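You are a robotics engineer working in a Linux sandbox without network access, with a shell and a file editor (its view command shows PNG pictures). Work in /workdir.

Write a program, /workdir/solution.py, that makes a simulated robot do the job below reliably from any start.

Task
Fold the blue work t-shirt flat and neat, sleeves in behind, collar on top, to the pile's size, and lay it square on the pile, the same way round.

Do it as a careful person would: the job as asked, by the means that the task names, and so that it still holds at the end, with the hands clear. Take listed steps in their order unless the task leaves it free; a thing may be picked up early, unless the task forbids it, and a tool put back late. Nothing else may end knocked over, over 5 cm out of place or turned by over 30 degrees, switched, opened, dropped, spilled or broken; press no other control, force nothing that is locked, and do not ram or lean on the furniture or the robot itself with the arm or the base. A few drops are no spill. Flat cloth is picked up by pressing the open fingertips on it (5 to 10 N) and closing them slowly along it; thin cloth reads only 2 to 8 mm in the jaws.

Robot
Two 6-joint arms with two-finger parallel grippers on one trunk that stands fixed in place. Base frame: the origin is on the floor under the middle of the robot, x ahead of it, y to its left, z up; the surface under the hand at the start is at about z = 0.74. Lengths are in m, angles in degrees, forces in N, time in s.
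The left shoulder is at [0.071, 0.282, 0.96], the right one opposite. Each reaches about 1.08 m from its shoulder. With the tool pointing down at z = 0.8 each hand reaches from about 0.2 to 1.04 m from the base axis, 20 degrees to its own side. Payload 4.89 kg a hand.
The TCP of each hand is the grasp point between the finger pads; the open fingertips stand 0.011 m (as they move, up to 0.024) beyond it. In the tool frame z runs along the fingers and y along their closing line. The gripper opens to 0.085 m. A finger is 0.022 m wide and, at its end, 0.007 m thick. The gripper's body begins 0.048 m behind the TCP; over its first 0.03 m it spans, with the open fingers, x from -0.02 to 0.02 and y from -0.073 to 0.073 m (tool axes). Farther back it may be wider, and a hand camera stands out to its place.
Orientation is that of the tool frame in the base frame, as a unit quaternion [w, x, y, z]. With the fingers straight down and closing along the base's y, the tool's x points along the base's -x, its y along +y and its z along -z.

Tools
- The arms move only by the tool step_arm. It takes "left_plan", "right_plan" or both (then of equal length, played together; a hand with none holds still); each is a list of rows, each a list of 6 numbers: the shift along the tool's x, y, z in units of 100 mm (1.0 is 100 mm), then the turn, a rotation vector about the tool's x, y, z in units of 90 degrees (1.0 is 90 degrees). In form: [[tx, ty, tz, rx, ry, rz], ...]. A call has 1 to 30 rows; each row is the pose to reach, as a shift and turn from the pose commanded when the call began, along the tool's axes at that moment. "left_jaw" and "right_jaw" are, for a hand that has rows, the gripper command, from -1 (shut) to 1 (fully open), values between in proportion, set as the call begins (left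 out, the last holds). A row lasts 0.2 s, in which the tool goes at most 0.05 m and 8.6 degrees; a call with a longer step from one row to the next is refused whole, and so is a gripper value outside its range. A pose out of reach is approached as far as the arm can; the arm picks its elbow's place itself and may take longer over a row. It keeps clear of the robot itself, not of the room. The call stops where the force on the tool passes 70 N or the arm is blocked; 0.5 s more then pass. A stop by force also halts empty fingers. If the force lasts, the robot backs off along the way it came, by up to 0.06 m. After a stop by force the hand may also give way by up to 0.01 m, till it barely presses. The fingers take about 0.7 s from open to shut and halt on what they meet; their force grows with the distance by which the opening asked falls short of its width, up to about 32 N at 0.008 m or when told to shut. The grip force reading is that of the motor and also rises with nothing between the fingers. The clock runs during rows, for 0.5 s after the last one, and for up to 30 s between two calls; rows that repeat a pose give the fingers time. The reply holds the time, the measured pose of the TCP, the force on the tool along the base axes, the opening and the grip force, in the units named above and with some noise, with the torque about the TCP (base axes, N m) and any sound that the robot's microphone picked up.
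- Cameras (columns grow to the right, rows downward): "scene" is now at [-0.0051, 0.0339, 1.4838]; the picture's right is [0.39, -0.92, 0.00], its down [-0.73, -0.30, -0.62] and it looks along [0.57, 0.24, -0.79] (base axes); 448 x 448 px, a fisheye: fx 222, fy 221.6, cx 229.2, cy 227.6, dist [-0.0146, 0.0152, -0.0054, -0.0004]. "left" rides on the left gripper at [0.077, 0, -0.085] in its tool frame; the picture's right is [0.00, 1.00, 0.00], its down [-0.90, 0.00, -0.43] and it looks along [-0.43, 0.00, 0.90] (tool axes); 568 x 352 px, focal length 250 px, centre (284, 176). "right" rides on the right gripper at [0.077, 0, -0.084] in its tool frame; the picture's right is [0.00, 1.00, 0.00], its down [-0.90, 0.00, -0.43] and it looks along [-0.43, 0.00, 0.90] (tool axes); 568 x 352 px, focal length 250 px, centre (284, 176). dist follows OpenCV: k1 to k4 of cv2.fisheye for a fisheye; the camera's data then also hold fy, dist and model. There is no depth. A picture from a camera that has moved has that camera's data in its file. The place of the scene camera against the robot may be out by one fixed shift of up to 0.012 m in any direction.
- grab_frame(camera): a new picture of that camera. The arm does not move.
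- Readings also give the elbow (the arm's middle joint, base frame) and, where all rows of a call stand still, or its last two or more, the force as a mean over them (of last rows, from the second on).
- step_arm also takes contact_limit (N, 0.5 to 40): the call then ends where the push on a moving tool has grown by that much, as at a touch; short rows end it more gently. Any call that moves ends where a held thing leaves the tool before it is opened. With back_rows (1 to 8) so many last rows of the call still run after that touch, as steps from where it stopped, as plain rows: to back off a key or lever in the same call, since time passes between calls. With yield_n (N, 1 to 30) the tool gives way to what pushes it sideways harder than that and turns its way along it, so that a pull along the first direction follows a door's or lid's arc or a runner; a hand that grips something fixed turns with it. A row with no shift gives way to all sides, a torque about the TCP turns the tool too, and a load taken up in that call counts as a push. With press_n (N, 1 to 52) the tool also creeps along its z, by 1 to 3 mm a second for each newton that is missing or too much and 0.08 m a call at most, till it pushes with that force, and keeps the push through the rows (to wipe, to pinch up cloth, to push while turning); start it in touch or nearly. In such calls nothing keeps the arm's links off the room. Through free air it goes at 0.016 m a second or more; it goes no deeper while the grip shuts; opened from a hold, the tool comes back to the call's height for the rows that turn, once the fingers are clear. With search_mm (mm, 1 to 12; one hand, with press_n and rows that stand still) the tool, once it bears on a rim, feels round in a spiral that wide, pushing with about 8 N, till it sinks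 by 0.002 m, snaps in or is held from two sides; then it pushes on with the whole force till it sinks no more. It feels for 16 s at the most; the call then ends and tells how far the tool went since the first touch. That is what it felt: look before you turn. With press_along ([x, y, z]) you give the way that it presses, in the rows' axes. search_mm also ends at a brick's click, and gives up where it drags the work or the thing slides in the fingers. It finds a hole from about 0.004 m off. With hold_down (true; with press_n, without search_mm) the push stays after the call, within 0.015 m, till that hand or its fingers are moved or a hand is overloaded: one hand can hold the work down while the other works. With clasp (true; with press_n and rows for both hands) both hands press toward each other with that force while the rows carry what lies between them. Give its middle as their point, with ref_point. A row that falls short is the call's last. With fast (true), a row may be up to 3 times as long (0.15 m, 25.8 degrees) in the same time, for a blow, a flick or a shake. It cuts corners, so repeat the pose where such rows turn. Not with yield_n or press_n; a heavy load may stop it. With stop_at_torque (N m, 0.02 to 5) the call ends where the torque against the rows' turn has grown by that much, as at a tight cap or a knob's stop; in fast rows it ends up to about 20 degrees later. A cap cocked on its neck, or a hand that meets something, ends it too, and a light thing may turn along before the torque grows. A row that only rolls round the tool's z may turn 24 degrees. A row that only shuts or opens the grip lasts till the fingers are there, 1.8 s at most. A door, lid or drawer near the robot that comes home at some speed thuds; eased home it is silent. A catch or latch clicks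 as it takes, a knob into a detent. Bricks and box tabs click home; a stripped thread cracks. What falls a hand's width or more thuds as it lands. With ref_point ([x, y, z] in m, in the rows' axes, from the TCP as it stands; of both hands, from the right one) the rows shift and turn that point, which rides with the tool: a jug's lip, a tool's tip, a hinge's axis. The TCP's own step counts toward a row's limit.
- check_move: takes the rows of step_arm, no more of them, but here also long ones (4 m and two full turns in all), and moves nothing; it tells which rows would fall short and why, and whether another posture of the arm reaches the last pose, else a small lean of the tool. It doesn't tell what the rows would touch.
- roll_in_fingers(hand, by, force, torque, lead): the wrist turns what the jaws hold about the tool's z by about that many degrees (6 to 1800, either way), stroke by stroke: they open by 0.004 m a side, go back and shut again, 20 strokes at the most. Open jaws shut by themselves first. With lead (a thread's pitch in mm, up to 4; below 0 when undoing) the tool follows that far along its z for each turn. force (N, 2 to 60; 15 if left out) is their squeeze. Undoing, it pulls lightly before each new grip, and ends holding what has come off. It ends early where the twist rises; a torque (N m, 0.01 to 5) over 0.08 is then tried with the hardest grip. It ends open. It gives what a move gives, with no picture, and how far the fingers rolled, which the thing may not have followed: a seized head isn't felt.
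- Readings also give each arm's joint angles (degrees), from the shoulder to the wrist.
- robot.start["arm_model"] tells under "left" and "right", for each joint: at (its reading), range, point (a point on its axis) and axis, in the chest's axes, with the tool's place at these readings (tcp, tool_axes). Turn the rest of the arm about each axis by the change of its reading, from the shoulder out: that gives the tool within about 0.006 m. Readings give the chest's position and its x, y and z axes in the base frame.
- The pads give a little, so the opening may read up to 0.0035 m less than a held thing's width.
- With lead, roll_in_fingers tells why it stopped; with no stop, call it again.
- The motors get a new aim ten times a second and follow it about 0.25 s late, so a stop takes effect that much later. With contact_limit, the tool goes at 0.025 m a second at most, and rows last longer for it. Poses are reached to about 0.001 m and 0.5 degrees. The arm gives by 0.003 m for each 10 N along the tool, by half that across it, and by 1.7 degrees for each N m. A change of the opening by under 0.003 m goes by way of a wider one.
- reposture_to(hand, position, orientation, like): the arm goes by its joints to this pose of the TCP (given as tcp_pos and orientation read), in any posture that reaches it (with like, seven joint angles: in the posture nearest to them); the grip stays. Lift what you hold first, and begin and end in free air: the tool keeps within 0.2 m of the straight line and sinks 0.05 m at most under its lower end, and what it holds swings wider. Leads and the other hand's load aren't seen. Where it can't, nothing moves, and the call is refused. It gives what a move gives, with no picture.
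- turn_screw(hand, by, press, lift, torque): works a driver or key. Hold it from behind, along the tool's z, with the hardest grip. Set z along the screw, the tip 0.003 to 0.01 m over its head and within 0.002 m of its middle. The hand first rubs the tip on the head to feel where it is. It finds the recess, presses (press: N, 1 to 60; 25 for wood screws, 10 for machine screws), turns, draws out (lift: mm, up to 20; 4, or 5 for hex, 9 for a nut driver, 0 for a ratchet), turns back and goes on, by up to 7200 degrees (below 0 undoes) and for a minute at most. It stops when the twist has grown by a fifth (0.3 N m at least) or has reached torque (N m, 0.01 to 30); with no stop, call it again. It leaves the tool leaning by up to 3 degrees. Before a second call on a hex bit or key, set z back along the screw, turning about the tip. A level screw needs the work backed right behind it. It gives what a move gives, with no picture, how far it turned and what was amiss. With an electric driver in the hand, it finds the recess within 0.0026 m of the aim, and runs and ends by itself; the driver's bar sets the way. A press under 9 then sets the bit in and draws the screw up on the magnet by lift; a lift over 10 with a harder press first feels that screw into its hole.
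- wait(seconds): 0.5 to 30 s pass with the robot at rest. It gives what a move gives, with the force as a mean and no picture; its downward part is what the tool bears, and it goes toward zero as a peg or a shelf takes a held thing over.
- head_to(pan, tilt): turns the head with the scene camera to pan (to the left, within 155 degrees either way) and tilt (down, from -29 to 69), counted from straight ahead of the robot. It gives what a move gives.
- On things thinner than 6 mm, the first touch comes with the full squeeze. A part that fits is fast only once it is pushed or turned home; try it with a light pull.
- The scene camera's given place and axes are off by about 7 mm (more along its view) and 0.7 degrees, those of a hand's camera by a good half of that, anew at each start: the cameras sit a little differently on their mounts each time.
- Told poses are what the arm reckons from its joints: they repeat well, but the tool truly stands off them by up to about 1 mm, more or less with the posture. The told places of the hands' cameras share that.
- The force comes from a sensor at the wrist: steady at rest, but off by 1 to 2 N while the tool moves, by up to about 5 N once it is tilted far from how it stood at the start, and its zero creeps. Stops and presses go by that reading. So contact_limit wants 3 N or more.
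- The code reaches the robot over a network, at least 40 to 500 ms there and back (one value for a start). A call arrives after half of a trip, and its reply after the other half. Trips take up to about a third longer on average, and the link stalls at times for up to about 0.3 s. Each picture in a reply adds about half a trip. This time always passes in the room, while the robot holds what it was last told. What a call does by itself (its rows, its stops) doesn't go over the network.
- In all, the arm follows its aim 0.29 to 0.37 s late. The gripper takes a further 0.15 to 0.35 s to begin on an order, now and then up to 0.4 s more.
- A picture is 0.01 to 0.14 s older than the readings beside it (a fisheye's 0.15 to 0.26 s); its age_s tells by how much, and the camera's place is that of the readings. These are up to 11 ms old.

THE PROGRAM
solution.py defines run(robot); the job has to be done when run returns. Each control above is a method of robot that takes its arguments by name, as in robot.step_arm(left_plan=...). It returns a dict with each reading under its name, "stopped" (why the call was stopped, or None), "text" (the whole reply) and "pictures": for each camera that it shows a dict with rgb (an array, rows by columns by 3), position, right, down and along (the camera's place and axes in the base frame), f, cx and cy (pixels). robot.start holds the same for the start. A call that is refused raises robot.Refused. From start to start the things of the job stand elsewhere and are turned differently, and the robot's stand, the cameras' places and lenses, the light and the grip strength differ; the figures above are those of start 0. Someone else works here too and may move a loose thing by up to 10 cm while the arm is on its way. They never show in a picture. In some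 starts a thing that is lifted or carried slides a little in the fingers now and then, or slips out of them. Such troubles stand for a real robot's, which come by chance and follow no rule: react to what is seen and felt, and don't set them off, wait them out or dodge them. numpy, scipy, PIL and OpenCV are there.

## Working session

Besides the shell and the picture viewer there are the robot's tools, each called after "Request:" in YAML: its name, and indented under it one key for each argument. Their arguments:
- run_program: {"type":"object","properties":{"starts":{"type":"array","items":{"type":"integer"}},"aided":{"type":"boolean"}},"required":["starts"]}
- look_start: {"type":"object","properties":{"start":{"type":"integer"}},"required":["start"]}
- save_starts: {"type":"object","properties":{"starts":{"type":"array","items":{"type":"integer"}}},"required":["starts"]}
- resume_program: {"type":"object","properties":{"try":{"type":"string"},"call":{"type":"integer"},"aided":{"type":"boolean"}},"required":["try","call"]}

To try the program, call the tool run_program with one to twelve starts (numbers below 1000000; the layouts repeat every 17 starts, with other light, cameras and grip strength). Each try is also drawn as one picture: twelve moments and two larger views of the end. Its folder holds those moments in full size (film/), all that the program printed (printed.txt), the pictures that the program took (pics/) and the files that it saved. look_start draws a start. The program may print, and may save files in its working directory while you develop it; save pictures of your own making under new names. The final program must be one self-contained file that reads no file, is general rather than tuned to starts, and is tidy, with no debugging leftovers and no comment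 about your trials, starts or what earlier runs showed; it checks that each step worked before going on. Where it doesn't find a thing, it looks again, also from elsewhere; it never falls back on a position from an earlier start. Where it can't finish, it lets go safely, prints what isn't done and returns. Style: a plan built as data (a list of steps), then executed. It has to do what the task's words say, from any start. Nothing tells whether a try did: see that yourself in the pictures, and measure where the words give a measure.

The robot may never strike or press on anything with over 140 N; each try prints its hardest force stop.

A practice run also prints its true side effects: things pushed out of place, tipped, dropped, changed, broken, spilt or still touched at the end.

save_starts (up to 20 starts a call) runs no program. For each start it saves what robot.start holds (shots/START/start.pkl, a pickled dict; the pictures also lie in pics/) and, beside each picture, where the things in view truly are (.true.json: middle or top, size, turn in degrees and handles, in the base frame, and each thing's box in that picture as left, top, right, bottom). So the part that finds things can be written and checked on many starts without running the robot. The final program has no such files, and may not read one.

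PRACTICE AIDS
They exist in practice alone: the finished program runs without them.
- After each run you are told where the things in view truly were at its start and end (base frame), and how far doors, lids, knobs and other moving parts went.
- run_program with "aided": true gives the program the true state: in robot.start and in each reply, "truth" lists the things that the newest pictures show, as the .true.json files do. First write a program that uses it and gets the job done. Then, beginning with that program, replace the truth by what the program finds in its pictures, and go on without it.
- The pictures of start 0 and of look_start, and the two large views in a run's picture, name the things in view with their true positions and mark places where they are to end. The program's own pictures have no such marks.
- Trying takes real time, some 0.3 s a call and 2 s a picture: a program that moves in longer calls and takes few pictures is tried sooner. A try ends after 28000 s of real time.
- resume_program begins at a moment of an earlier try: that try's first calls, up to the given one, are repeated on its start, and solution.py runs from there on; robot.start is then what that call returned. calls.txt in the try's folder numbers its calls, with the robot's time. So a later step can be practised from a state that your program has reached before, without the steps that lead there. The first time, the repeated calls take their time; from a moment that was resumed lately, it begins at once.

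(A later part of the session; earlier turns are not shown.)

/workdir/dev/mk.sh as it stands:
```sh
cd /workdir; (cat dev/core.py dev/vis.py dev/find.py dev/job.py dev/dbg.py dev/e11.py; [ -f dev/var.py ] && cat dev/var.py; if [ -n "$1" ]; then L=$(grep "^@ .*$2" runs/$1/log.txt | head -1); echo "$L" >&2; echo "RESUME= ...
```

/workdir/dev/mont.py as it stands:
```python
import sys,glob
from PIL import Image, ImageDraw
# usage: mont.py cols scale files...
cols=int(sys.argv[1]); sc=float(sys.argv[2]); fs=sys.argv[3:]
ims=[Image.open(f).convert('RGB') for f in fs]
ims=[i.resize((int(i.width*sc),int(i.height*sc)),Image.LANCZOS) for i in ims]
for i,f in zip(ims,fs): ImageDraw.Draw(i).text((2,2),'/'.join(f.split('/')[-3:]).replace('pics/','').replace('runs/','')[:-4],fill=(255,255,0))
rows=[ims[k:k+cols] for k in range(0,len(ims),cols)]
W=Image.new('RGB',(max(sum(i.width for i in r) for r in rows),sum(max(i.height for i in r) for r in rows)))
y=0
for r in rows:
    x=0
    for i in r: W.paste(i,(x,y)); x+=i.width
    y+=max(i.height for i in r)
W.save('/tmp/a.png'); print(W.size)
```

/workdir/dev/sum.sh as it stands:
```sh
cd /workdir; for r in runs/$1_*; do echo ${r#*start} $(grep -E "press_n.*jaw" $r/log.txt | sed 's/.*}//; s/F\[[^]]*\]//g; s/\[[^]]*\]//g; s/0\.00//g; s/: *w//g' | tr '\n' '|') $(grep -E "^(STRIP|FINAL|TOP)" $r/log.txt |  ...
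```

```bash
cd /workdir; cat dev/vis.py dev/find.py dev/dbg.py dev/e11.py
```

```text
# ---------------------------------------------------------------- seeing
CELL = 0.0025
FINGERTIP = np.array([0.0425, 0.0211, 0.1175])  # inner corner of an open fingertip, in its camera's axes
NECK = np.array([(-0.016, 0.001), (-0.011, 0.04), (0.0, 0.075), (-0.013, 0.09), (-0.04, 0.15), (-0.06, 0.19)])


def project(camera, points):
    """Pixels of points in the base frame; those behind the camera fall outside the picture."""
    offset = np.asarray(points, float) - camera["position"]
    x, y, z = (offset @ np.asarray(camera[axis]) for axis in ("right", "down", "along"))
    scale = 1 / np.maximum(z, 1e-6)
    if camera.get("model") == "fisheye":
        angle = np.arctan2(np.hypot(x, y), z)
        scale = angle * np.polyval([*camera["dist"][::-1], 1], angle ** 2) / (np.hypot(x, y) + 1e-12)
        scale = np.where(angle < 1.1, scale, 1e6)
    return np.stack([camera["cx"] + camera["f"] * scale * x,
                     camera["cy"] + camera.get("fy", camera["f"]) * scale * y], -1)


def mount_error(camera):
    """How far a hand's camera stands off its told place, along its own axes, if the open fingertips show clearly."""
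    middle, rays = np.array([camera["cx"], camera["cy"]]), []
    for side in (-1, 1):
        u, v = np.round(middle + camera["f"] * FINGERTIP[:2] * [side, 1] / FINGERTIP[2]).astype(int) - 35
        corner = np.pad(np.zeros((10, 10), np.uint8), (10, 0), constant_values=255)[:, ::side]
        window = camera["rgb"][v:v + 70, u:u + 70, 2].astype(np.uint8)
        _, score, _, place = cv2.minMaxLoc(cv2.matchTemplate(window, corner, cv2.TM_CCOEFF_NORMED))
        if score < 0.92:
            return None
        rays.append([*(np.add(place, (u + 10, v + 10)) - middle) / camera["f"], 1])
    return FINGERTIP * [0, 1, 1] - np.sum(rays, axis=0) * FINGERTIP[0] / (rays[1][0] - rays[0][0])


class View:
    """Pictures laid out as a map of a level plane; the first picture that shows a cell gives its colour."""

    def __init__(self, cameras, low, high, z, balls=()):
        self.low, self.z = np.array(low, float), z
        self.xy = np.stack(np.meshgrid(*(np.arange(a, b, CELL) for a, b in zip(low, high)), indexing="ij"), -1)
        self.seen = np.zeros(self.xy.shape[:2], bool)
        self.rgb = np.ones(self.seen.shape + (3,), np.float32)
        points = np.dstack([self.xy, np.full(self.seen.shape, z)])
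        for camera in cameras:
            pixels = np.clip(project(camera, points), -9, 9999).astype(np.float32)
            rgb, free = balanced(camera)
            new = (cv2.remap(free, pixels, None, cv2.INTER_LINEAR) > 0.99) & ~self.seen
            rays = unit(points - camera["position"])
            for middle, radius in balls:
                offset = middle - camera["position"]
                new &= rays @ offset < np.sqrt(max(offset @ offset - (radius + 0.015) ** 2, 0))
            self.rgb[new] = cv2.remap(rgb, pixels, None, cv2.INTER_LINEAR)[new]
            self.seen |= new
        smooth = cv2.GaussianBlur(self.rgb, (0, 0), 0.7)
        self.cloth = ndimage.binary_opening((blueness(smooth) > 0.14) & (smooth[..., 2] - smooth[..., 0] > 0.11))

    def cells(self, xy):
        return (np.asarray(xy) - self.low) / CELL

    def sample(self, field, xy):
        return ndimage.map_coordinates(field.astype(np.float32), np.moveaxis(self.cells(xy), -1, 0),
                                       order=1, mode="nearest")

    def area(self, polygon):
        corners = np.round(self.cells(polygon)[:, ::-1]).astype(np.int32)
        return cv2.fillPoly(np.zeros(self.seen.shape, np.uint8), [corners], 1) > 0

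    def blobs(self, mask, least=0.004):
        """The connected parts of the mask, holes filled, the largest first."""
        labels = ndimage.label(mask)[0]
        sizes = np.bincount(labels.ravel()) * CELL ** 2
        return [ndimage.binary_fill_holes(labels == k) for k in np.argsort(-sizes) if k and sizes[k] > least]

    def edge(self):
        """Where cloth is seen to end."""
        filled = ndimage.binary_fill_holes(self.cloth)
        return filled & ndimage.binary_dilation(self.seen & ~filled) & ndimage.binary_erosion(self.seen, iterations=4)

    def outline(self, blob):
        """Evenly spaced points anticlockwise round the blob."""
        contour = max(cv2.findContours(blob.astype(np.uint8), cv2.RETR_EXTERNAL, cv2.CHAIN_APPROX_NONE)[0], key=len)
        ring = ndimage.gaussian_filter1d(self.low + CELL * contour[:, 0, ::-1], 1.0, axis=0, mode="wrap")
        return spaced(np.vstack([ring, ring[:1]]))


def spaced(line):
    marks = np.r_[0, np.cumsum(np.linalg.norm(np.diff(line, axis=0), axis=1))]
    return resample(line, marks, np.arange(0, marks[-1], CELL))


def blueness(rgb):
    return (rgb[..., 2] - rgb[..., 0]) / (rgb[..., 2] + rgb[..., 0] + 0.05)


def balanced(camera):
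    """The picture scaled so that its light grey is white, and where the fingers leave it free."""
    rgb = camera["rgb"].astype(np.float32)
    red = rgb[..., 0]
    rgb /= np.median(rgb[red >= np.percentile(red, 80)], axis=0)
    free = np.ones(red.shape, np.float32)
    if camera.get("model") != "fisheye":
        smooth = cv2.GaussianBlur(rgb, (0, 0), 1.5)
        labels = ndimage.label((smooth[..., 2] < 0.3) & (blueness(smooth) < 0.15))[0]
        fingers = np.isin(labels, labels[-1][labels[-1] > 0])
        fingers[:int(camera["cy"] + 0.12 * camera["f"])] = False
        free[ndimage.binary_dilation(fingers, iterations=12)] = 0
    return rgb, free


class Frame:
    """Level axes on a shirt: the first runs toward the collar, the second to the left of that."""

    def __init__(self, origin, angle, size=None):
        self.origin, self.angle, self.size = np.array(origin, float), angle, size
        self.axes = direction(np.array([angle, angle + 90.0]))

    def at(self, along, across=0.0):
        return self.origin + np.array([along, across]) @ self.axes

    def local(self, xy):
        return (xy - self.origin) @ self.axes.T

    def corners(self, margin=0.0):
        return self.origin + np.array([(1, 1), (-1, 1), (-1, -1), (1, -1)]) * (self.size / 2 + margin) @ self.axes

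    def extent(self, outline, axis, at):
        """Where the outline crosses the line that runs along this axis at that place on the other."""
        local = self.local(outline)
        crossings = local[np.abs(local[:, 1 - axis] - at) < 1.5 * CELL, axis]
        if len(crossings) == 0:
            raise Trouble("the shirt has an unexpected shape")
        return np.array([crossings.min(), crossings.max()])


def brightening(view, axis):
    """How fast the view gets lighter along this axis, away from cloth."""
    usable = ndimage.binary_erosion(view.seen & ~view.cloth, iterations=8)
    return ndimage.gaussian_filter(np.log(view.rgb[..., 0] + 0.3), 3, order=(1 - axis, axis)) * usable


def find_table(camera, over):
    """The edges of the light top that lies under the given point."""
    view = View([camera], (0.0, over[1] - 1.3), (1.7, over[1] + 1.3), TABLE_Z)
    lines = (view.xy[:, 0, 0], view.xy[0, :, 1])
    edges = [over[0] + np.array([-0.2, 0.2]), over[1] + np.array([-0.45, 0.45])]
    for axis in (0, 1, 0):
        within = (lines[1 - axis] > edges[1 - axis][0]) & (lines[1 - axis] < edges[1 - axis][1])
        step = np.median(np.compress(within, brightening(view, axis), 1 - axis), 1 - axis)
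        low = lines[axis][np.argmax(step * (lines[axis] < over[axis] + 0.15))]
        edges[axis] = low, lines[axis][np.argmin(step * (lines[axis] > max(low + 0.4, over[axis])))]
    return Table(*edges[0], *edges[1])


def refine_table(view, table):
    """The table, with those edges set right that this closer view shows."""
    edges = []
    for axis, sign, guess in ((0, 1, table.near), (0, -1, table.far), (1, 1, table.right), (1, -1, table.left)):
        line = view.xy[..., axis].take(0, 1 - axis)
        step = sign * brightening(view, axis).sum(1 - axis) * (np.abs(sign * (line - guess) - 0.015) < 0.06)
        edges.append(line[step.argmax()] if step.max() > 3 else guess)
    return Table(*edges)


def boxed(outline, angle):
    """The rectangle that the outline's sides follow, near the given angle."""
    frame = Frame(outline.mean(0), angle)
    along = np.linspace(-0.3, 0.3, 15) * np.ptp(frame.local(outline)[:, 0])
    middles = np.array([frame.extent(outline, 1, at).mean() for at in along])
    frame = Frame(frame.origin, angle + np.degrees(np.median((middles[7:] - middles[:8]) / (along[7] - along[0]))))
    sides = np.median([frame.extent(outline, 1, at) for at in along], axis=0)
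    ends = np.array([frame.extent(outline, 0, sides.mean() + k * np.ptp(sides)) for k in np.linspace(-0.35, 0.35, 29)])
    ends = np.array([np.median(ends[:, 0]), ends[:, 1].max()])
    return Frame(frame.at(ends.mean(), sides.mean()), frame.angle, np.array([np.ptp(ends), np.ptp(sides)]))


def find_pile(view):
    """The widest stretch of cloth without creases, as a rectangle that points to its collar."""
    blue = cv2.GaussianBlur(view.rgb[..., 2], (0, 0), 1.0)
    smooth = view.cloth & (blue > 0.75 * ndimage.grey_closing(blue, 11))
    depths = [ndimage.distance_transform_edt(blob) * CELL for blob in view.blobs(smooth | printed(view), 0.04)]
    if not depths:
        return None
    depth = max(depths, key=np.max)
    core = view.blobs(depth > 0.6 * depth.max(), 0)[0]
    middle, size, angle = cv2.minAreaRect(view.xy[core].astype(np.float32))
    box = view.area(Frame(middle, angle, np.array(size)).corners(0.6 * depth.max() + 0.02))
    outline = view.outline(view.blobs(box & view.cloth, 0)[0])
    neck, misfit = match(outline, neck_pattern(0.125))
    return boxed(outline, neck.angle + wrap(angle - neck.angle, 90))


def find_rim(view, pile):
    """Points on the edge of the cloth round the pile, in its axes."""
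    edge = view.edge() & view.area(pile.corners(0.04))
    return pile.local(view.xy[edge])[::4]


def find_again(view, pile, rim):
    """The pile's frame, moved to where its rim follows the edge of the cloth best, and the mean misfit there."""
    distance = np.minimum(ndimage.distance_transform_edt(~view.edge()) * CELL, 0.02)
    for reach, swing in ((0.12, 24), (0.012, 3)):
        places = pile.origin + np.stack(np.meshgrid(*[np.linspace(-reach, reach, 25)] * 2), -1).reshape(-1, 2)
        angles = pile.angle + np.linspace(-swing, swing, 13)
        misfits = np.array([view.sample(distance, places[:, None] + rim @ Frame((0, 0), angle).axes).mean(1)
                            for angle in angles])
        angle, place = np.unravel_index(misfits.argmin(), misfits.shape)
        pile = Frame(places[place], angles[angle], pile.size)
    return pile, misfits.min()


def printed(view):
    """The pale lettering on the cloth."""
    smooth = cv2.GaussianBlur(view.rgb, (0, 0), 1.0)
    pale = smooth[..., 0] / (smooth[..., 2] + 0.2)
    inner = ndimage.binary_erosion(ndimage.binary_fill_holes(view.cloth) & view.seen, iterations=6)
    return inner & (pale > 1.25 * ndimage.median_filter(pale, 21))


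def find_lettering(view, within, facing):
    """A frame on the middle of the word that is printed on the chest, if it shows."""
    letters = printed(view) & view.area(within)
    words = [view.xy[blob & letters] for blob in view.blobs(ndimage.binary_dilation(letters, iterations=10))]
    word = max(words, key=len, default=[])
    if len(word) < 60:
        return None
    frame = Frame(word.mean(0), facing + wrap(heading(np.linalg.eigh(np.cov(word.T))[1][:, 0]) - facing, 180))
    bounds = np.percentile(frame.local(word), [2, 98], axis=0)
    return Frame(frame.at(*bounds.mean(0)), frame.angle, bounds[1] - bounds[0])


def faults(view, pile):
    """How the shirt on the pile falls short of neat; each measure counts 1 at the most that a neat shirt shows."""
    local, word = pile.local(view.xy), find_lettering(view, pile.corners(), pile.angle)
    if word is None:
        return {"its front is not on top": np.inf}
    cloth, middle = local[view.cloth & view.area(pile.corners(0.1))], pile.local(word.origin)
    plain = (np.abs(local) < pile.size / 2 - 0.025).all(-1) & (np.abs(local - middle) > [0.02, 0.085]).any(-1)
    plain &= np.linalg.norm((local - middle - [PRINT_DEPTH, 0]) / [0.125, 0.105], axis=-1) > 1
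    creases = plain & (ndimage.gaussian_gradient_magnitude(np.log(view.rgb[..., 2] + 0.05), 1.5) > 0.028)
    return {"it is too large": np.max(np.ptp(cloth, axis=0) - pile.size) / 0.031,
            "it overhangs": np.max(np.abs(cloth) - pile.size / 2) / 0.025,
            "it is off the middle": np.abs(middle - [pile.size[0] / 2 + 0.015 - PRINT_DEPTH, -0.005]).max() / 0.023,
            "it is pleated": (PRINT_WIDTH - word.size[1]) / 0.01,
            "it is creased": creases.sum() * CELL ** 2 / 0.0014}


def match(outline, pattern, facing=None, near=None):
    """Where a stretch of the outline best follows the pattern, and the mean misfit there."""
    ring, shape = outline @ [1, 1j], pattern @ [1, 1j]
    stretches = ring[(np.arange(len(ring))[:, None] + np.arange(len(shape))) % len(ring)]
    turns = np.exp(1j * np.angle(stretches @ np.conj(shape - shape.mean())))
    rests = stretches - turns[:, None] * shape
    origins, angles, misfits = rests.mean(1), np.angle(turns, deg=True), rests.std(1)
    if facing is not None:
        misfits += np.abs(wrap(angles - facing)) > 40
    if near is not None:
        misfits += np.abs(origins - complex(*near)) > 0.05
    best = misfits.argmin()
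    return Frame((origins[best].real, origins[best].imag), angles[best]), misfits[best]


def neck_pattern(reach):
    """The outline of a crew neck and its shoulders, so far to each side; the origin is between the collar's tips."""
    line = spaced(np.vstack([NECK[::-1] * [1, -1], NECK]))
    return line[np.abs(line[:, 1]) < reach]


def find_collar(view, outline, facing, reach=0.11):
    """The neck of a shirt that lies face up: where its outline shows it or, if that is rumpled, above the lettering."""
    word = find_lettering(view, outline, facing)
    if word is None:
        return None
    above = Frame(word.at(PRINT_DEPTH), word.angle)
    neck, misfit = match(outline, neck_pattern(reach), word.angle, above.origin)
    if misfit + 0.1 * np.linalg.norm(neck.origin - above.origin) < 0.01:
        return neck
    return above if misfit < 0.018 else None


def find_hem(outline):
    """The middle of a straight edge between two square corners, and its width."""
    fits = [(*match(outline, spaced([(0.12, w / 2), (0, w / 2), (0, -w / 2), (0.12, -w / 2)]), 0), w)
            for w in np.arange(0.40, 0.50, 0.005)]
    return min(fits, key=lambda fit: fit[1])


def find_tip(outline, toward, jut=0.0):
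    """The end of cloth that reaches farthest that way, or juts out most; the first axis leads into the cloth."""
    k = np.argmax(outline @ unit(toward) + jut * np.linalg.norm(outline - outline.mean(0), axis=1))
    near = np.take(outline, k + np.arange(-20, 21), axis=0, mode="wrap")
    tip = Frame(outline[k], heading(unit(near.mean(0) - outline[k]) + 0.5 * direction(heading(near[-1] - near[0]) + 90)))
    depth, across = tip.local(near[5:-5]).T
    across = across[depth < depth.min() + 0.018]
    return Frame(tip.at(depth.min(), (across.min() + across.max()) / 2), tip.angle)

import time as _time
np.set_printoptions(precision=3,suppress=True,linewidth=300)
class Spy:
    """dev only: logs calls to a file"""
    def __init__(self, robot):
        self._r=robot; self.start=robot.start; self.Refused=robot.Refused; self._t=_time.time(); self.last=robot.start; self._n=0
        self._f=open("log.txt","w")
    def note(self,*a): print(*a,file=self._f,flush=True)
    def __getattr__(self,name):
        def call(**kw):
            o=getattr(self._r,name)(**kw); self._n+=1
            self.last=o={**self.last,**o}
            odd=[l for l in o['text'].split('\n') if not l.startswith(('time','left_','right_','left joints','right joints','chest','head','pictures'))]
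            k={a:(len(b) if a.endswith('plan') else (round(b,2) if isinstance(b,float) else b)) for a,b in kw.items()}
            t=self.truth() if name=='grab_frame' else None
            self.note(f"{self._n} [{_time.time()-self._t:.0f}r {o['time']:.1f}s] {name} {k}", *[f"{h[0]}:{np.round(o[h+'_tcp_pos'],3).tolist()} F{o[h+'_ft_force']} w{o[h+'_width']}" for h in HANDS if h+'_plan' in kw], *odd, (t['own_corners'],t['neck'],t['lies_open'],t['top_z'],t['corners']) if t and 'own_corners' in t else (t or ''))
            return o
        return call
    def truth(self):
        for t in self.last.get("truth", []) or []:
            if t["name"].startswith("blue work"): return t

LAY=[(0.838, -0.392, 0.519, 0.7), (0.765, -0.476, 0.435, 0.612), (0.487, -0.538, 0.183, 0.54), (0.745, -0.392, 0.439, 0.684), (0.869, -0.297, 0.543, 0.812), (0.527, -0.293, 0.263, 0.696), (0.514, -0.379, 0.251, 0.704), (0.862, -0.406, 0.507, 0.7), (0.856, -0.039, 0.559, 0.948), (0.836, -0.277, 0.471, 0.748), (0.491, -0.289, 0.235, 0.724), (0.608, -0.291, 0.327, 0.7), (0.709, -0.379, 0.415, 0.592), (0.777, -0.33, 0.443, 0.692), (0.502, -0.54, 0.183, 0.576), (0.512, -0.346, 0.255, 0.7), (0.845, -0.133, 0.491, 0.856)]

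def mark(job,name):
    robot=job.robot; robot.note("##",name)
    if job.pile: robot.note("@",robot._n,repr((name,[round(float(v),4) for v in vars(job.table).values()],np.round([*job.pile.origin,job.pile.angle,*job.pile.size],4).tolist(),list(job.holding),{h:np.round(np.median(job.mount_errors[h] or [[0,0,0]],0),4).tolist() for h in HANDS})))
    f=V.get('force')
    if f and f[0] in name:
        V['force']=None
        if f[1]=='tol': job.tolerance=-1
        if f[1]=='raise': raise Trouble('forced')
        if f[1] in HANDS: job.arms.go({h:[moved(p,z=1.0)] for h,p in job.arms.aim.items()}); job.arms.grip([f[1]],.04,4); job.arms.grip([f[1]],0); raise Trouble('forced slip')
    elif job.tolerance<0: job.tolerance=1.0
    if name==BEGIN[1][0]: V['new']=1
    if name==OPEN_HEAP[0][0] and V.pop('new',0):
        v=VARS.get(int(np.argmin([np.hypot(*(l[:2]-job.pile.origin-0.005))+0.3*abs(l[3]-job.table.left) for l in LAY])),{}); V.update(v); print(v)

def resumed(job):
    name,T,P,H,M=RESUME; job.mount_errors.update({h:[M[h]] for h in M})
    job.table=job.arms.table=Table(*T); job.pile=Frame(P[:2],P[2],np.array(P[3:])); job.holding=set(H); job.rim=job.pile.local(spaced(job.pile.corners()[[0,1,2,3,0]]))[::4]
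    L=OPEN_FOLDS+FOLD+CLEAR_UP; print(execute(job,globals().get('XP') or L[[n for n,_ in L].index(name):-1]))
```

```bash
cd /workdir; cp dev/job.py dev/job_037.py; cp dev/find.py dev/find_037.py; sh dev/mk.sh; nproc; free -g | head -2
```

```text
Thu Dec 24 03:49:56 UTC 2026
2
               total        used        free      shared  buff/cache   available
Mem:               3           0           3           0           0           3
```

Request:
run_program:
  starts: [117,116,110,112,107,108,111,113]
  aided: true

```text
start 117: the program ran to its end; ended at 626 s after 313 calls; force stops 0; side effects: none; picture: runs/037_start117/film.png
truly, at the start (base frame, m): blue work t-shirt middle [0.478, -0.057, 0.781], its own corners (two of the hem, then the upper outer ends) [[0.338, -0.034, 0.742], [0.476, -0.039, 0.741], [0.405, -0.145, 0.743], [0.398, 0.011, 0.741]], the middle of its top edge [0.617, -0.044, 0.749], 13% lying open; folded work t-shirt middle [0.512, -0.346, 0.769], turned -70.0 degrees; folded work t-shirt middle [0.516, -0.355, 0.749], turned -73.0 degrees
truly, at the end (base frame, m): blue work t-shirt middle [0.492, -0.354, 0.792], its own corners (two of the hem, then the upper outer ends) [[0.596, -0.238, 0.787], [0.667, -0.369, 0.796], [0.577, -0.341, 0.784], [0.574, -0.29, 0.789]], the middle of its top edge [0.657, -0.284, 0.781], 29% lying open; folded work t-shirt middle [0.507, -0.353, 0.769], turned -69.0 degrees; folded work t-shirt middle [0.516, -0.363, 0.749], turned -71.0 degrees
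{'force': ('check the folded', 'tol')}
Could not check the folded shirt: it is too large
The shirt lies folded on the pile.

start 116: the program ran to its end; ended at 738 s after 398 calls; force stops 0; side effects: none; picture: runs/037_start116/film.png
truly, at the start (base frame, m): blue work t-shirt middle [0.373, -0.162, 0.781], its own corners (two of the hem, then the upper outer ends) [[0.235, -0.125, 0.742], [0.372, -0.144, 0.741], [0.29, -0.242, 0.743], [0.3, -0.087, 0.741]], the middle of its top edge [0.513, -0.164, 0.749], 13% lying open; folded work t-shirt middle [0.502, -0.54, 0.769], turned -106.0 degrees; folded work t-shirt middle [0.502, -0.542, 0.749], turned -108.0 degrees
truly, at the end (base frame, m): blue work t-shirt middle [0.561, 0.125, 0.769], its own corners (two of the hem, then the upper outer ends) [[0.485, 0.122, 0.742], [0.651, 0.239, 0.743], [0.536, 0.085, 0.757], [0.545, -0.005, 0.741]], the middle of its top edge [0.556, -0.025, 0.742], 23% lying open; folded work t-shirt middle [0.489, -0.532, 0.769], turned -104.0 degrees; folded work t-shirt middle [0.497, -0.533, 0.749], turned -106.0 degrees
{'force': ('check the folded', 'tol')}
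Could not check the folded shirt: it is creased
Could not spread the shirt from its collar: the fingers hold too little cloth
Could not pinch the shoulder on the first fold line: the shirt does not lie face up with its collar open
Could not pinch the shoulder on the first fold line: the shirt does not lie face up with its collar open
Not done: pinch the shoulder on the first fold line; turn the shirt sideways; pinch the hem on the first fold line; fold the first side in behind; pinch the second fold line; fold the second side in behind; pinch the cross fold; fold the shirt onto the pile; check the folded shirt

start 110: the program ran to its end; ended at 607 s after 284 calls; force stops 0; side effects: none; picture: runs/037_start110/film.png
truly, at the start (base frame, m): blue work t-shirt middle [0.824, 0.298, 0.781], its own corners (two of the hem, then the upper outer ends) [[0.701, 0.37, 0.742], [0.828, 0.316, 0.741], [0.723, 0.242, 0.743], [0.773, 0.39, 0.741]], the middle of its top edge [0.958, 0.26, 0.749], 13% lying open; folded work t-shirt middle [0.856, -0.039, 0.769], turned -97.0 degrees; folded work t-shirt middle [0.86, -0.051, 0.749], turned -99.0 degrees
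truly, at the end (base frame, m): blue work t-shirt middle [0.811, 0.216, 0.781], its own corners (two of the hem, then the upper outer ends) [[0.825, 0.178, 0.789], [0.807, 0.104, 0.775], [0.831, 0.197, 0.767], [0.782, 0.243, 0.741]], the middle of its top edge [0.818, 0.12, 0.746], 11% lying open
{'force': ('check the folded', 'tol')}
Could not check the folded shirt: it is too large
Could not pinch the shoulder on the first fold line: the shirt does not lie face up with its collar open
Not done: pinch the shoulder on the first fold line; turn the shirt sideways; pinch the hem on the first fold line; fold the first side in behind; pinch the second fold line; fold the second side in behind; pinch the cross fold; fold the shirt onto the pile; check the folded shirt

start 112: the program ran to its end; ended at 599 s after 323 calls; force stops 0; side effects: none; picture: runs/037_start112/film.png
truly, at the start (base frame, m): blue work t-shirt middle [0.501, 0.043, 0.781], its own corners (two of the hem, then the upper outer ends) [[0.368, 0.093, 0.742], [0.503, 0.061, 0.741], [0.412, -0.029, 0.743], [0.436, 0.125, 0.741]], the middle of its top edge [0.64, 0.028, 0.749], 13% lying open; folded work t-shirt middle [0.491, -0.289, 0.769], turned -92.0 degrees; folded work t-shirt middle [0.496, -0.3, 0.749], turned -95.0 degrees
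truly, at the end (base frame, m): blue work t-shirt middle [0.457, -0.28, 0.794], its own corners (two of the hem, then the upper outer ends) [[0.561, -0.12, 0.753], [0.592, -0.349, 0.781], [0.534, -0.267, 0.784], [0.553, -0.212, 0.787]], the middle of its top edge [0.653, -0.297, 0.781], 30% lying open; folded work t-shirt middle [0.482, -0.289, 0.769], turned -92.0 degrees; folded work t-shirt middle [0.493, -0.3, 0.749], turned -94.0 degrees
{'force': ('check the folded', 'tol')}
Could not check the folded shirt: it is too large
Could not check the folded shirt: it is creased
Could not push the pile back to its place: the pile's side is out of reach
Not done: check the folded shirt; push the pile back to its place

start 107: the program ran to its end; ended at 587 s after 320 calls; force stops 0; side effects: none; picture: runs/037_start107/film.png
truly, at the start (base frame, m): blue work t-shirt middle [0.415, -0.04, 0.781], its own corners (two of the hem, then the upper outer ends) [[0.275, -0.014, 0.742], [0.413, -0.022, 0.741], [0.34, -0.127, 0.743], [0.336, 0.029, 0.741]], the middle of its top edge [0.555, -0.03, 0.749], 13% lying open; folded work t-shirt middle [0.527, -0.293, 0.769], turned -77.0 degrees; folded work t-shirt middle [0.531, -0.294, 0.749], turned -80.0 degrees
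truly, at the end (base frame, m): blue work t-shirt middle [0.488, -0.301, 0.794], its own corners (two of the hem, then the upper outer ends) [[0.545, -0.188, 0.781], [0.579, -0.305, 0.782], [0.609, -0.249, 0.781], [0.583, -0.173, 0.781]], the middle of its top edge [0.683, -0.275, 0.781], 30% lying open; folded work t-shirt middle [0.526, -0.299, 0.769], turned -77.0 degrees; folded work t-shirt middle [0.536, -0.301, 0.749], turned -79.0 degrees
{'force': ('pinch the cross', 'raise')}
Could not pinch the cross fold: forced
Could not pinch the cross fold: the fingers hold too little cloth
Could not check the folded shirt: it is creased
Not done: check the folded shirt

start 108: the program ran to its end; ended at 627 s after 349 calls; force stops 0; side effects: none; picture: runs/037_start108/film.png
truly, at the start (base frame, m): blue work t-shirt middle [0.527, 0.036, 0.781], its own corners (two of the hem, then the upper outer ends) [[0.398, 0.096, 0.742], [0.53, 0.054, 0.741], [0.433, -0.03, 0.743], [0.468, 0.123, 0.741]], the middle of its top edge [0.665, 0.011, 0.749], 13% lying open; folded work t-shirt middle [0.514, -0.379, 0.769], turned -104.0 degrees; folded work t-shirt middle [0.515, -0.382, 0.749], turned -107.0 degrees
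truly, at the end (base frame, m): blue work t-shirt middle [0.607, 0.156, 0.747], its own corners (two of the hem, then the upper outer ends) [[0.523, -0.242, 0.741], [0.66, -0.108, 0.741], [0.65, 0.421, 0.741], [0.598, 0.24, 0.741]], the middle of its top edge [0.489, 0.455, 0.743], 51% lying open; folded work t-shirt middle [0.502, -0.382, 0.769], turned -101.0 degrees; folded work t-shirt middle [0.513, -0.387, 0.749], turned -103.0 degrees
{'force': ('fold the second side', 'right')}
Could not fold the second side in behind: forced slip
Could not pinch the cross fold: the sides are not folded in evenly
Not done: pinch the cross fold; fold the shirt onto the pile; check the folded shirt

start 111: the program ran to its end; ended at 645 s after 357 calls; force stops 0; side effects: none; picture: runs/037_start111/film.png
truly, at the start (base frame, m): blue work t-shirt middle [0.748, 0.112, 0.781], its own corners (two of the hem, then the upper outer ends) [[0.624, 0.183, 0.742], [0.752, 0.13, 0.741], [0.648, 0.055, 0.743], [0.696, 0.204, 0.741]], the middle of its top edge [0.883, 0.075, 0.749], 13% lying open; folded work t-shirt middle [0.836, -0.277, 0.769], turned -74.0 degrees; folded work t-shirt middle [0.84, -0.282, 0.749], turned -77.0 degrees
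truly, at the end (base frame, m): blue work t-shirt middle [0.816, -0.289, 0.793], its own corners (two of the hem, then the upper outer ends) [[0.935, -0.169, 0.791], [0.982, -0.3, 0.783], [0.891, -0.255, 0.786], [0.899, -0.306, 0.796]], the middle of its top edge [0.987, -0.228, 0.782], 28% lying open
{'force': ('onto the pile', 'right')}
Could not fold the shirt onto the pile: forced slip
The shirt lies folded on the pile.

start 113: the program ran to its end; ended at 652 s after 355 calls; force stops 0; side effects: none; picture: runs/037_start113/film.png
truly, at the start (base frame, m): blue work t-shirt middle [0.564, 0.065, 0.781], its own corners (two of the hem, then the upper outer ends) [[0.436, 0.127, 0.742], [0.567, 0.083, 0.741], [0.469, 0.001, 0.743], [0.506, 0.153, 0.741]], the middle of its top edge [0.701, 0.038, 0.749], 13% lying open; folded work t-shirt middle [0.608, -0.291, 0.769], turned -89.0 degrees; folded work t-shirt middle [0.614, -0.299, 0.749], turned -92.0 degrees
truly, at the end (base frame, m): blue work t-shirt middle [0.6, -0.287, 0.794], its own corners (two of the hem, then the upper outer ends) [[0.731, -0.198, 0.785], [0.713, -0.33, 0.784], [0.692, -0.293, 0.79], [0.692, -0.246, 0.799]], the middle of its top edge [0.789, -0.266, 0.781], 30% lying open; folded work t-shirt middle [0.608, -0.291, 0.769], turned -89.0 degrees; folded work t-shirt middle [0.614, -0.299, 0.749], turned -92.0 degrees
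{'force': ('out face up', 'left')}
Could not lay the shirt out face up: forced slip
Could not spread the shirt by its sleeves: stopped in row 12 (right hand): the held thing left the tool; the commanded pose is now the measured one
The shirt lies folded on the pile.
```

```bash
cd /workdir; rm -f /tmp/a.png; python3 dev/insp.py "037_*"; cat dev/insp.py; cat dev/pk.py dev/after.py
```

```text
037_start107 [-0.189 -0.144] [0.184 0.159] [0.373 0.303] print [ 0.01  -0.027] [0.025 0.131] -6 crease 1427 18.2
037_start110 [-0.186 -0.146] [0.177 0.161] [0.364 0.307] print [ 0.002 -0.016] [0.017 0.137] -1 crease 0 6.1
037_start111 [-0.182 -0.138] [0.174 0.152] [0.357 0.289] print [ 0.005 -0.002] [0.018 0.138] 0 crease 9 7.6
037_start112 [-0.18  -0.142] [0.187 0.151] [0.367 0.294] print [ 0.01  -0.008] [0.018 0.137] 0 crease 18 8.7
037_start112 [-0.179 -0.143] [0.19  0.164] [0.369 0.307] print [ 0.011 -0.018] [0.019 0.127] 1 crease 261 10.3
037_start113 [-0.178 -0.138] [0.202 0.157] [0.38  0.295] print [0.025 0.009] [0.02  0.138] -2 crease 24 7.4
037_start116 [-0.181 -0.149] [0.184 0.148] [0.366 0.298] print [ 0.008 -0.006] [0.018 0.137] 1 crease 192 10.8
037_start117 [-0.18  -0.147] [0.18  0.157] [0.36  0.303] print [ 0.002 -0.011] [0.018 0.135] -1 crease 65 7.1
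037_start117 [-0.18  -0.142] [0.183 0.154] [0.363 0.296] print [0.013 0.003] [0.018 0.138] 1 crease 0 5.8
import sys; sys.path.insert(0,'/workdir/dev')
from off import *
ims=[]
for j in jobs("check the folded","r","*",sys.argv[1],0.795):
    v,p=j.view,j.pile
    g=np.stack(np.meshgrid(np.arange(-.22,.22,CELL),np.arange(-.19,.19,CELL),indexing='ij'),-1); xy=p.origin+g@p.axes
    blue=cv2.GaussianBlur(v.rgb[...,2],(0,0),1.0)
    pr=ndimage.binary_dilation(printed(v),iterations=4)
    inner=ndimage.binary_erosion(ndimage.binary_fill_holes(v.cloth),iterations=8)&~pr
    L=p.local(v.xy); inner&=(np.hypot((L[...,0]-.18)/.125,L[...,1]/.105)>1)&(np.abs(L)<p.size/2-.02).all(-1)
    gm=ndimage.gaussian_gradient_magnitude(np.log(v.rgb[...,2]+.05),1.5)
    cr=inner&(gm>.028)
    around=v.area(p.corners(.1)); C=L[v.cloth&around]; P=L[printed(v)&around]
    lo,hi=np.percentile(P,[3,97],axis=0)
    print(j.name[:12],C.min(0).round(3),C.max(0).round(3),np.ptp(C,axis=0).round(3),'print',((lo+hi)/2).round(3),(hi-lo).round(3),round(np.degrees(np.polyfit(P[:,1],P[:,0],1)[0])),'crease',cr.sum(),round(float(gm[inner].mean()*1000),1))
    im=np.dstack([v.sample(v.rgb[...,k],xy) for k in range(3)]); im[v.sample(cr,xy)>.5]=[1,0,0]
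    im=np.ascontiguousarray(im[::-1,::-1]); cv2.putText(im,j.name[:3]+j.name[9:12].strip('/').rjust(4),(2,10),0,.35,(1,0,0)); ims.append(im[::-1,::-1])
show(ims,8,1.5)
# pk.py "step words" camera index runs... : picture files of a step
import sys,re,glob,os
def pics(run):
    step='';out=[]
    for l in open(f'/workdir/runs/{run}/log.txt'):
        if l.startswith('##'): step=l[3:].strip()
        m=re.match(r"(\d+) .* grab_frame \{'camera': '(\w+)'",l)
        if m: out.append((step,m.group(2),int(m.group(1))))
    fs=sorted(f for f in glob.glob(f'/workdir/runs/{run}/pics/*.png') if not os.path.basename(f).startswith('000'))[-len(out):]
    return [(s,c,n,f[9:]) for (s,c,n),f in zip(out,fs)]
if __name__=='__main__':
    runs=[os.path.basename(r) for a in sys.argv[2:] for r in sorted(glob.glob('/workdir/runs/'+a))]
    for spec in sys.argv[1].split(','):
        w,cam,k=spec.split(':')
        for r in runs:
            L=[f for s,c,n,f in pics(r) if w in s and c[0]==cam]
            try: print(*(L if k=='*' else [L[int(k)]]))
            except IndexError: pass
# after.py "step words" cams run : pictures from the first such step on
import sys; sys.path.insert(0,'/workdir/dev')
from pk import pics
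for r in sys.argv[3:]:
    L=pics(r); k=[i for i,p in enumerate(L) if sys.argv[1] in p[0]]
    if k: print(*[f for s,c,n,f in L[k[0]:] if c[0] in sys.argv[2]])
```

View /tmp/a.png

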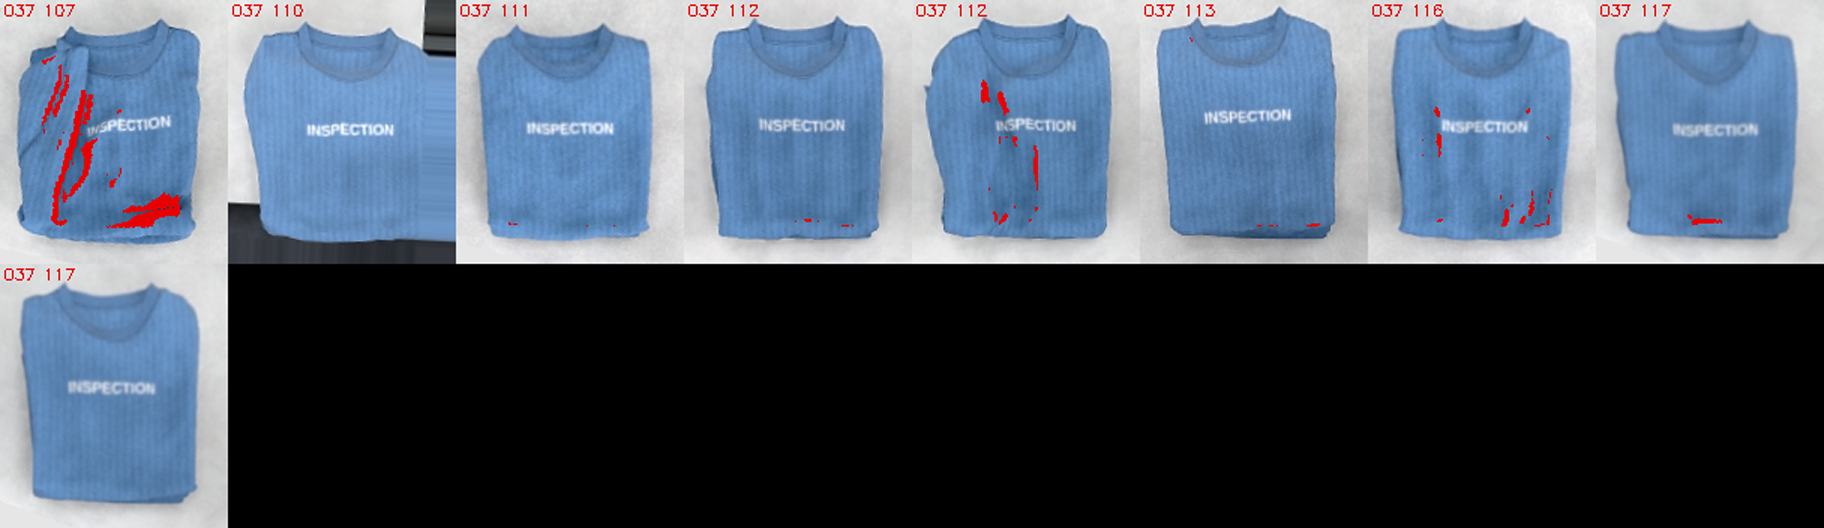

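```bash
cd /workdir; rm -f /tmp/a.png; python3 dev/mont.py 4 0.8 $(python3 dev/pk.py "pinch the shoulder on:l:*" 037_start116 037_start110 037_start117 037_start112 037_start107 037_start108 037_start111 037_start113); for r in 116 110 117 112 107 108 111 113; do echo $r $(python3 dev/pk.py "pinch the shoulder on:l:*" 037_start$r | wc -w); done; sh dev/sum.sh 037 | cut -c1-400
```

```text
(1816, 1124)
116 3
110 2
117 2
112 2
107 2
108 2
111 2
113 1
107 l48 | r36 | l32 | l36 r24 | l32 | r52 | l36 | r32 | l36 | r44 | l4 | l44 r4 | l48 | r32 | l4 | r44 | l52 r8 | l72 r0.0116 | TOP .780 STRIP .264 .277 STRIP .250 .286 FINAL 0.9 0.86 0.95 0.51 7.28
108 l59 | r44 | l41 | l48 r37 | l48 | r41 | l37 | r44 | l67 | r67 | l41 | r41 | r48 | r22 | l41 r41 | l48 | r52 | l37 | r44 | TOP .780 STRIP .228 .270
110 l41 | r41 | l41 | l43 r2 | l32 | r67 | l41 | r32 | l75 r72 | l17 | r29 | l35 | l43 r35 | TOP .780 STRIP .257 .284 FINAL 1.35 0.9 0.44 0.06 0.0
111 l43 | r36 | l32 | l36 r4 | l36 | r36 | l36 | r43 | l76 r94 | l47 | r61 | l47 | l4 | l25 r4 | l36 | r36 | l43 | r43 | l94 r76 | TOP .778 STRIP .257 .275 STRIP .257 .275 FINAL 0.57 0.62 0.21 -0.05 0.02
112 l48 | r61 | l44 | l44 r44 | l23 | r4 | l36 | r53 | l76 r63 | l23 | r21 | l4 | l4 r44 | l21 | r44 | l36 | r4 | l63 r84 | TOP .780 STRIP .260 .273 FINAL 0.58 0.54 0.13 0.18 0.05 STRIP .257 .279 FINAL 1.0 1.04 0.57 1.16 1.21
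113 l48 | r51 | l45 | l39 r39 | l51 | r48 | l27 | l45 | l36 | l36 | r39 | l39 | r45 | l33 r39 | l33 | r51 | l39 | r36 | l75 r69 | TOP .779 STRIP .264 .279 FINAL 0.64 0.87 0.64 -0.01 0.01
116 l53 | r4 | l35 | l33 r35 | l44 | r35 | l4 | r4 | l68 r64 | l15 | r0.0 | r44 | l4 | l35 r4 | l35 | r4 | l35 | r35 | l35 r29 | TOP .779 STRIP .267 .275 FINAL 0.69 0.44 0.08 0.11 0.69
117 l58 | r32 | l32 | l48 r32 | l26 | r35 | l38 | r45 | l8 r67 | l26 | r32 | l38 | l38 r38 | l35 | r61 | l35 | r32 | l77 r7 | TOP .779 STRIP .257 .275 FINAL 1.0 0.82 0.3 0.17 0.25 STRIP .258 .275 FINAL 0.75 0.7 0.33 -0.08 0.0
```

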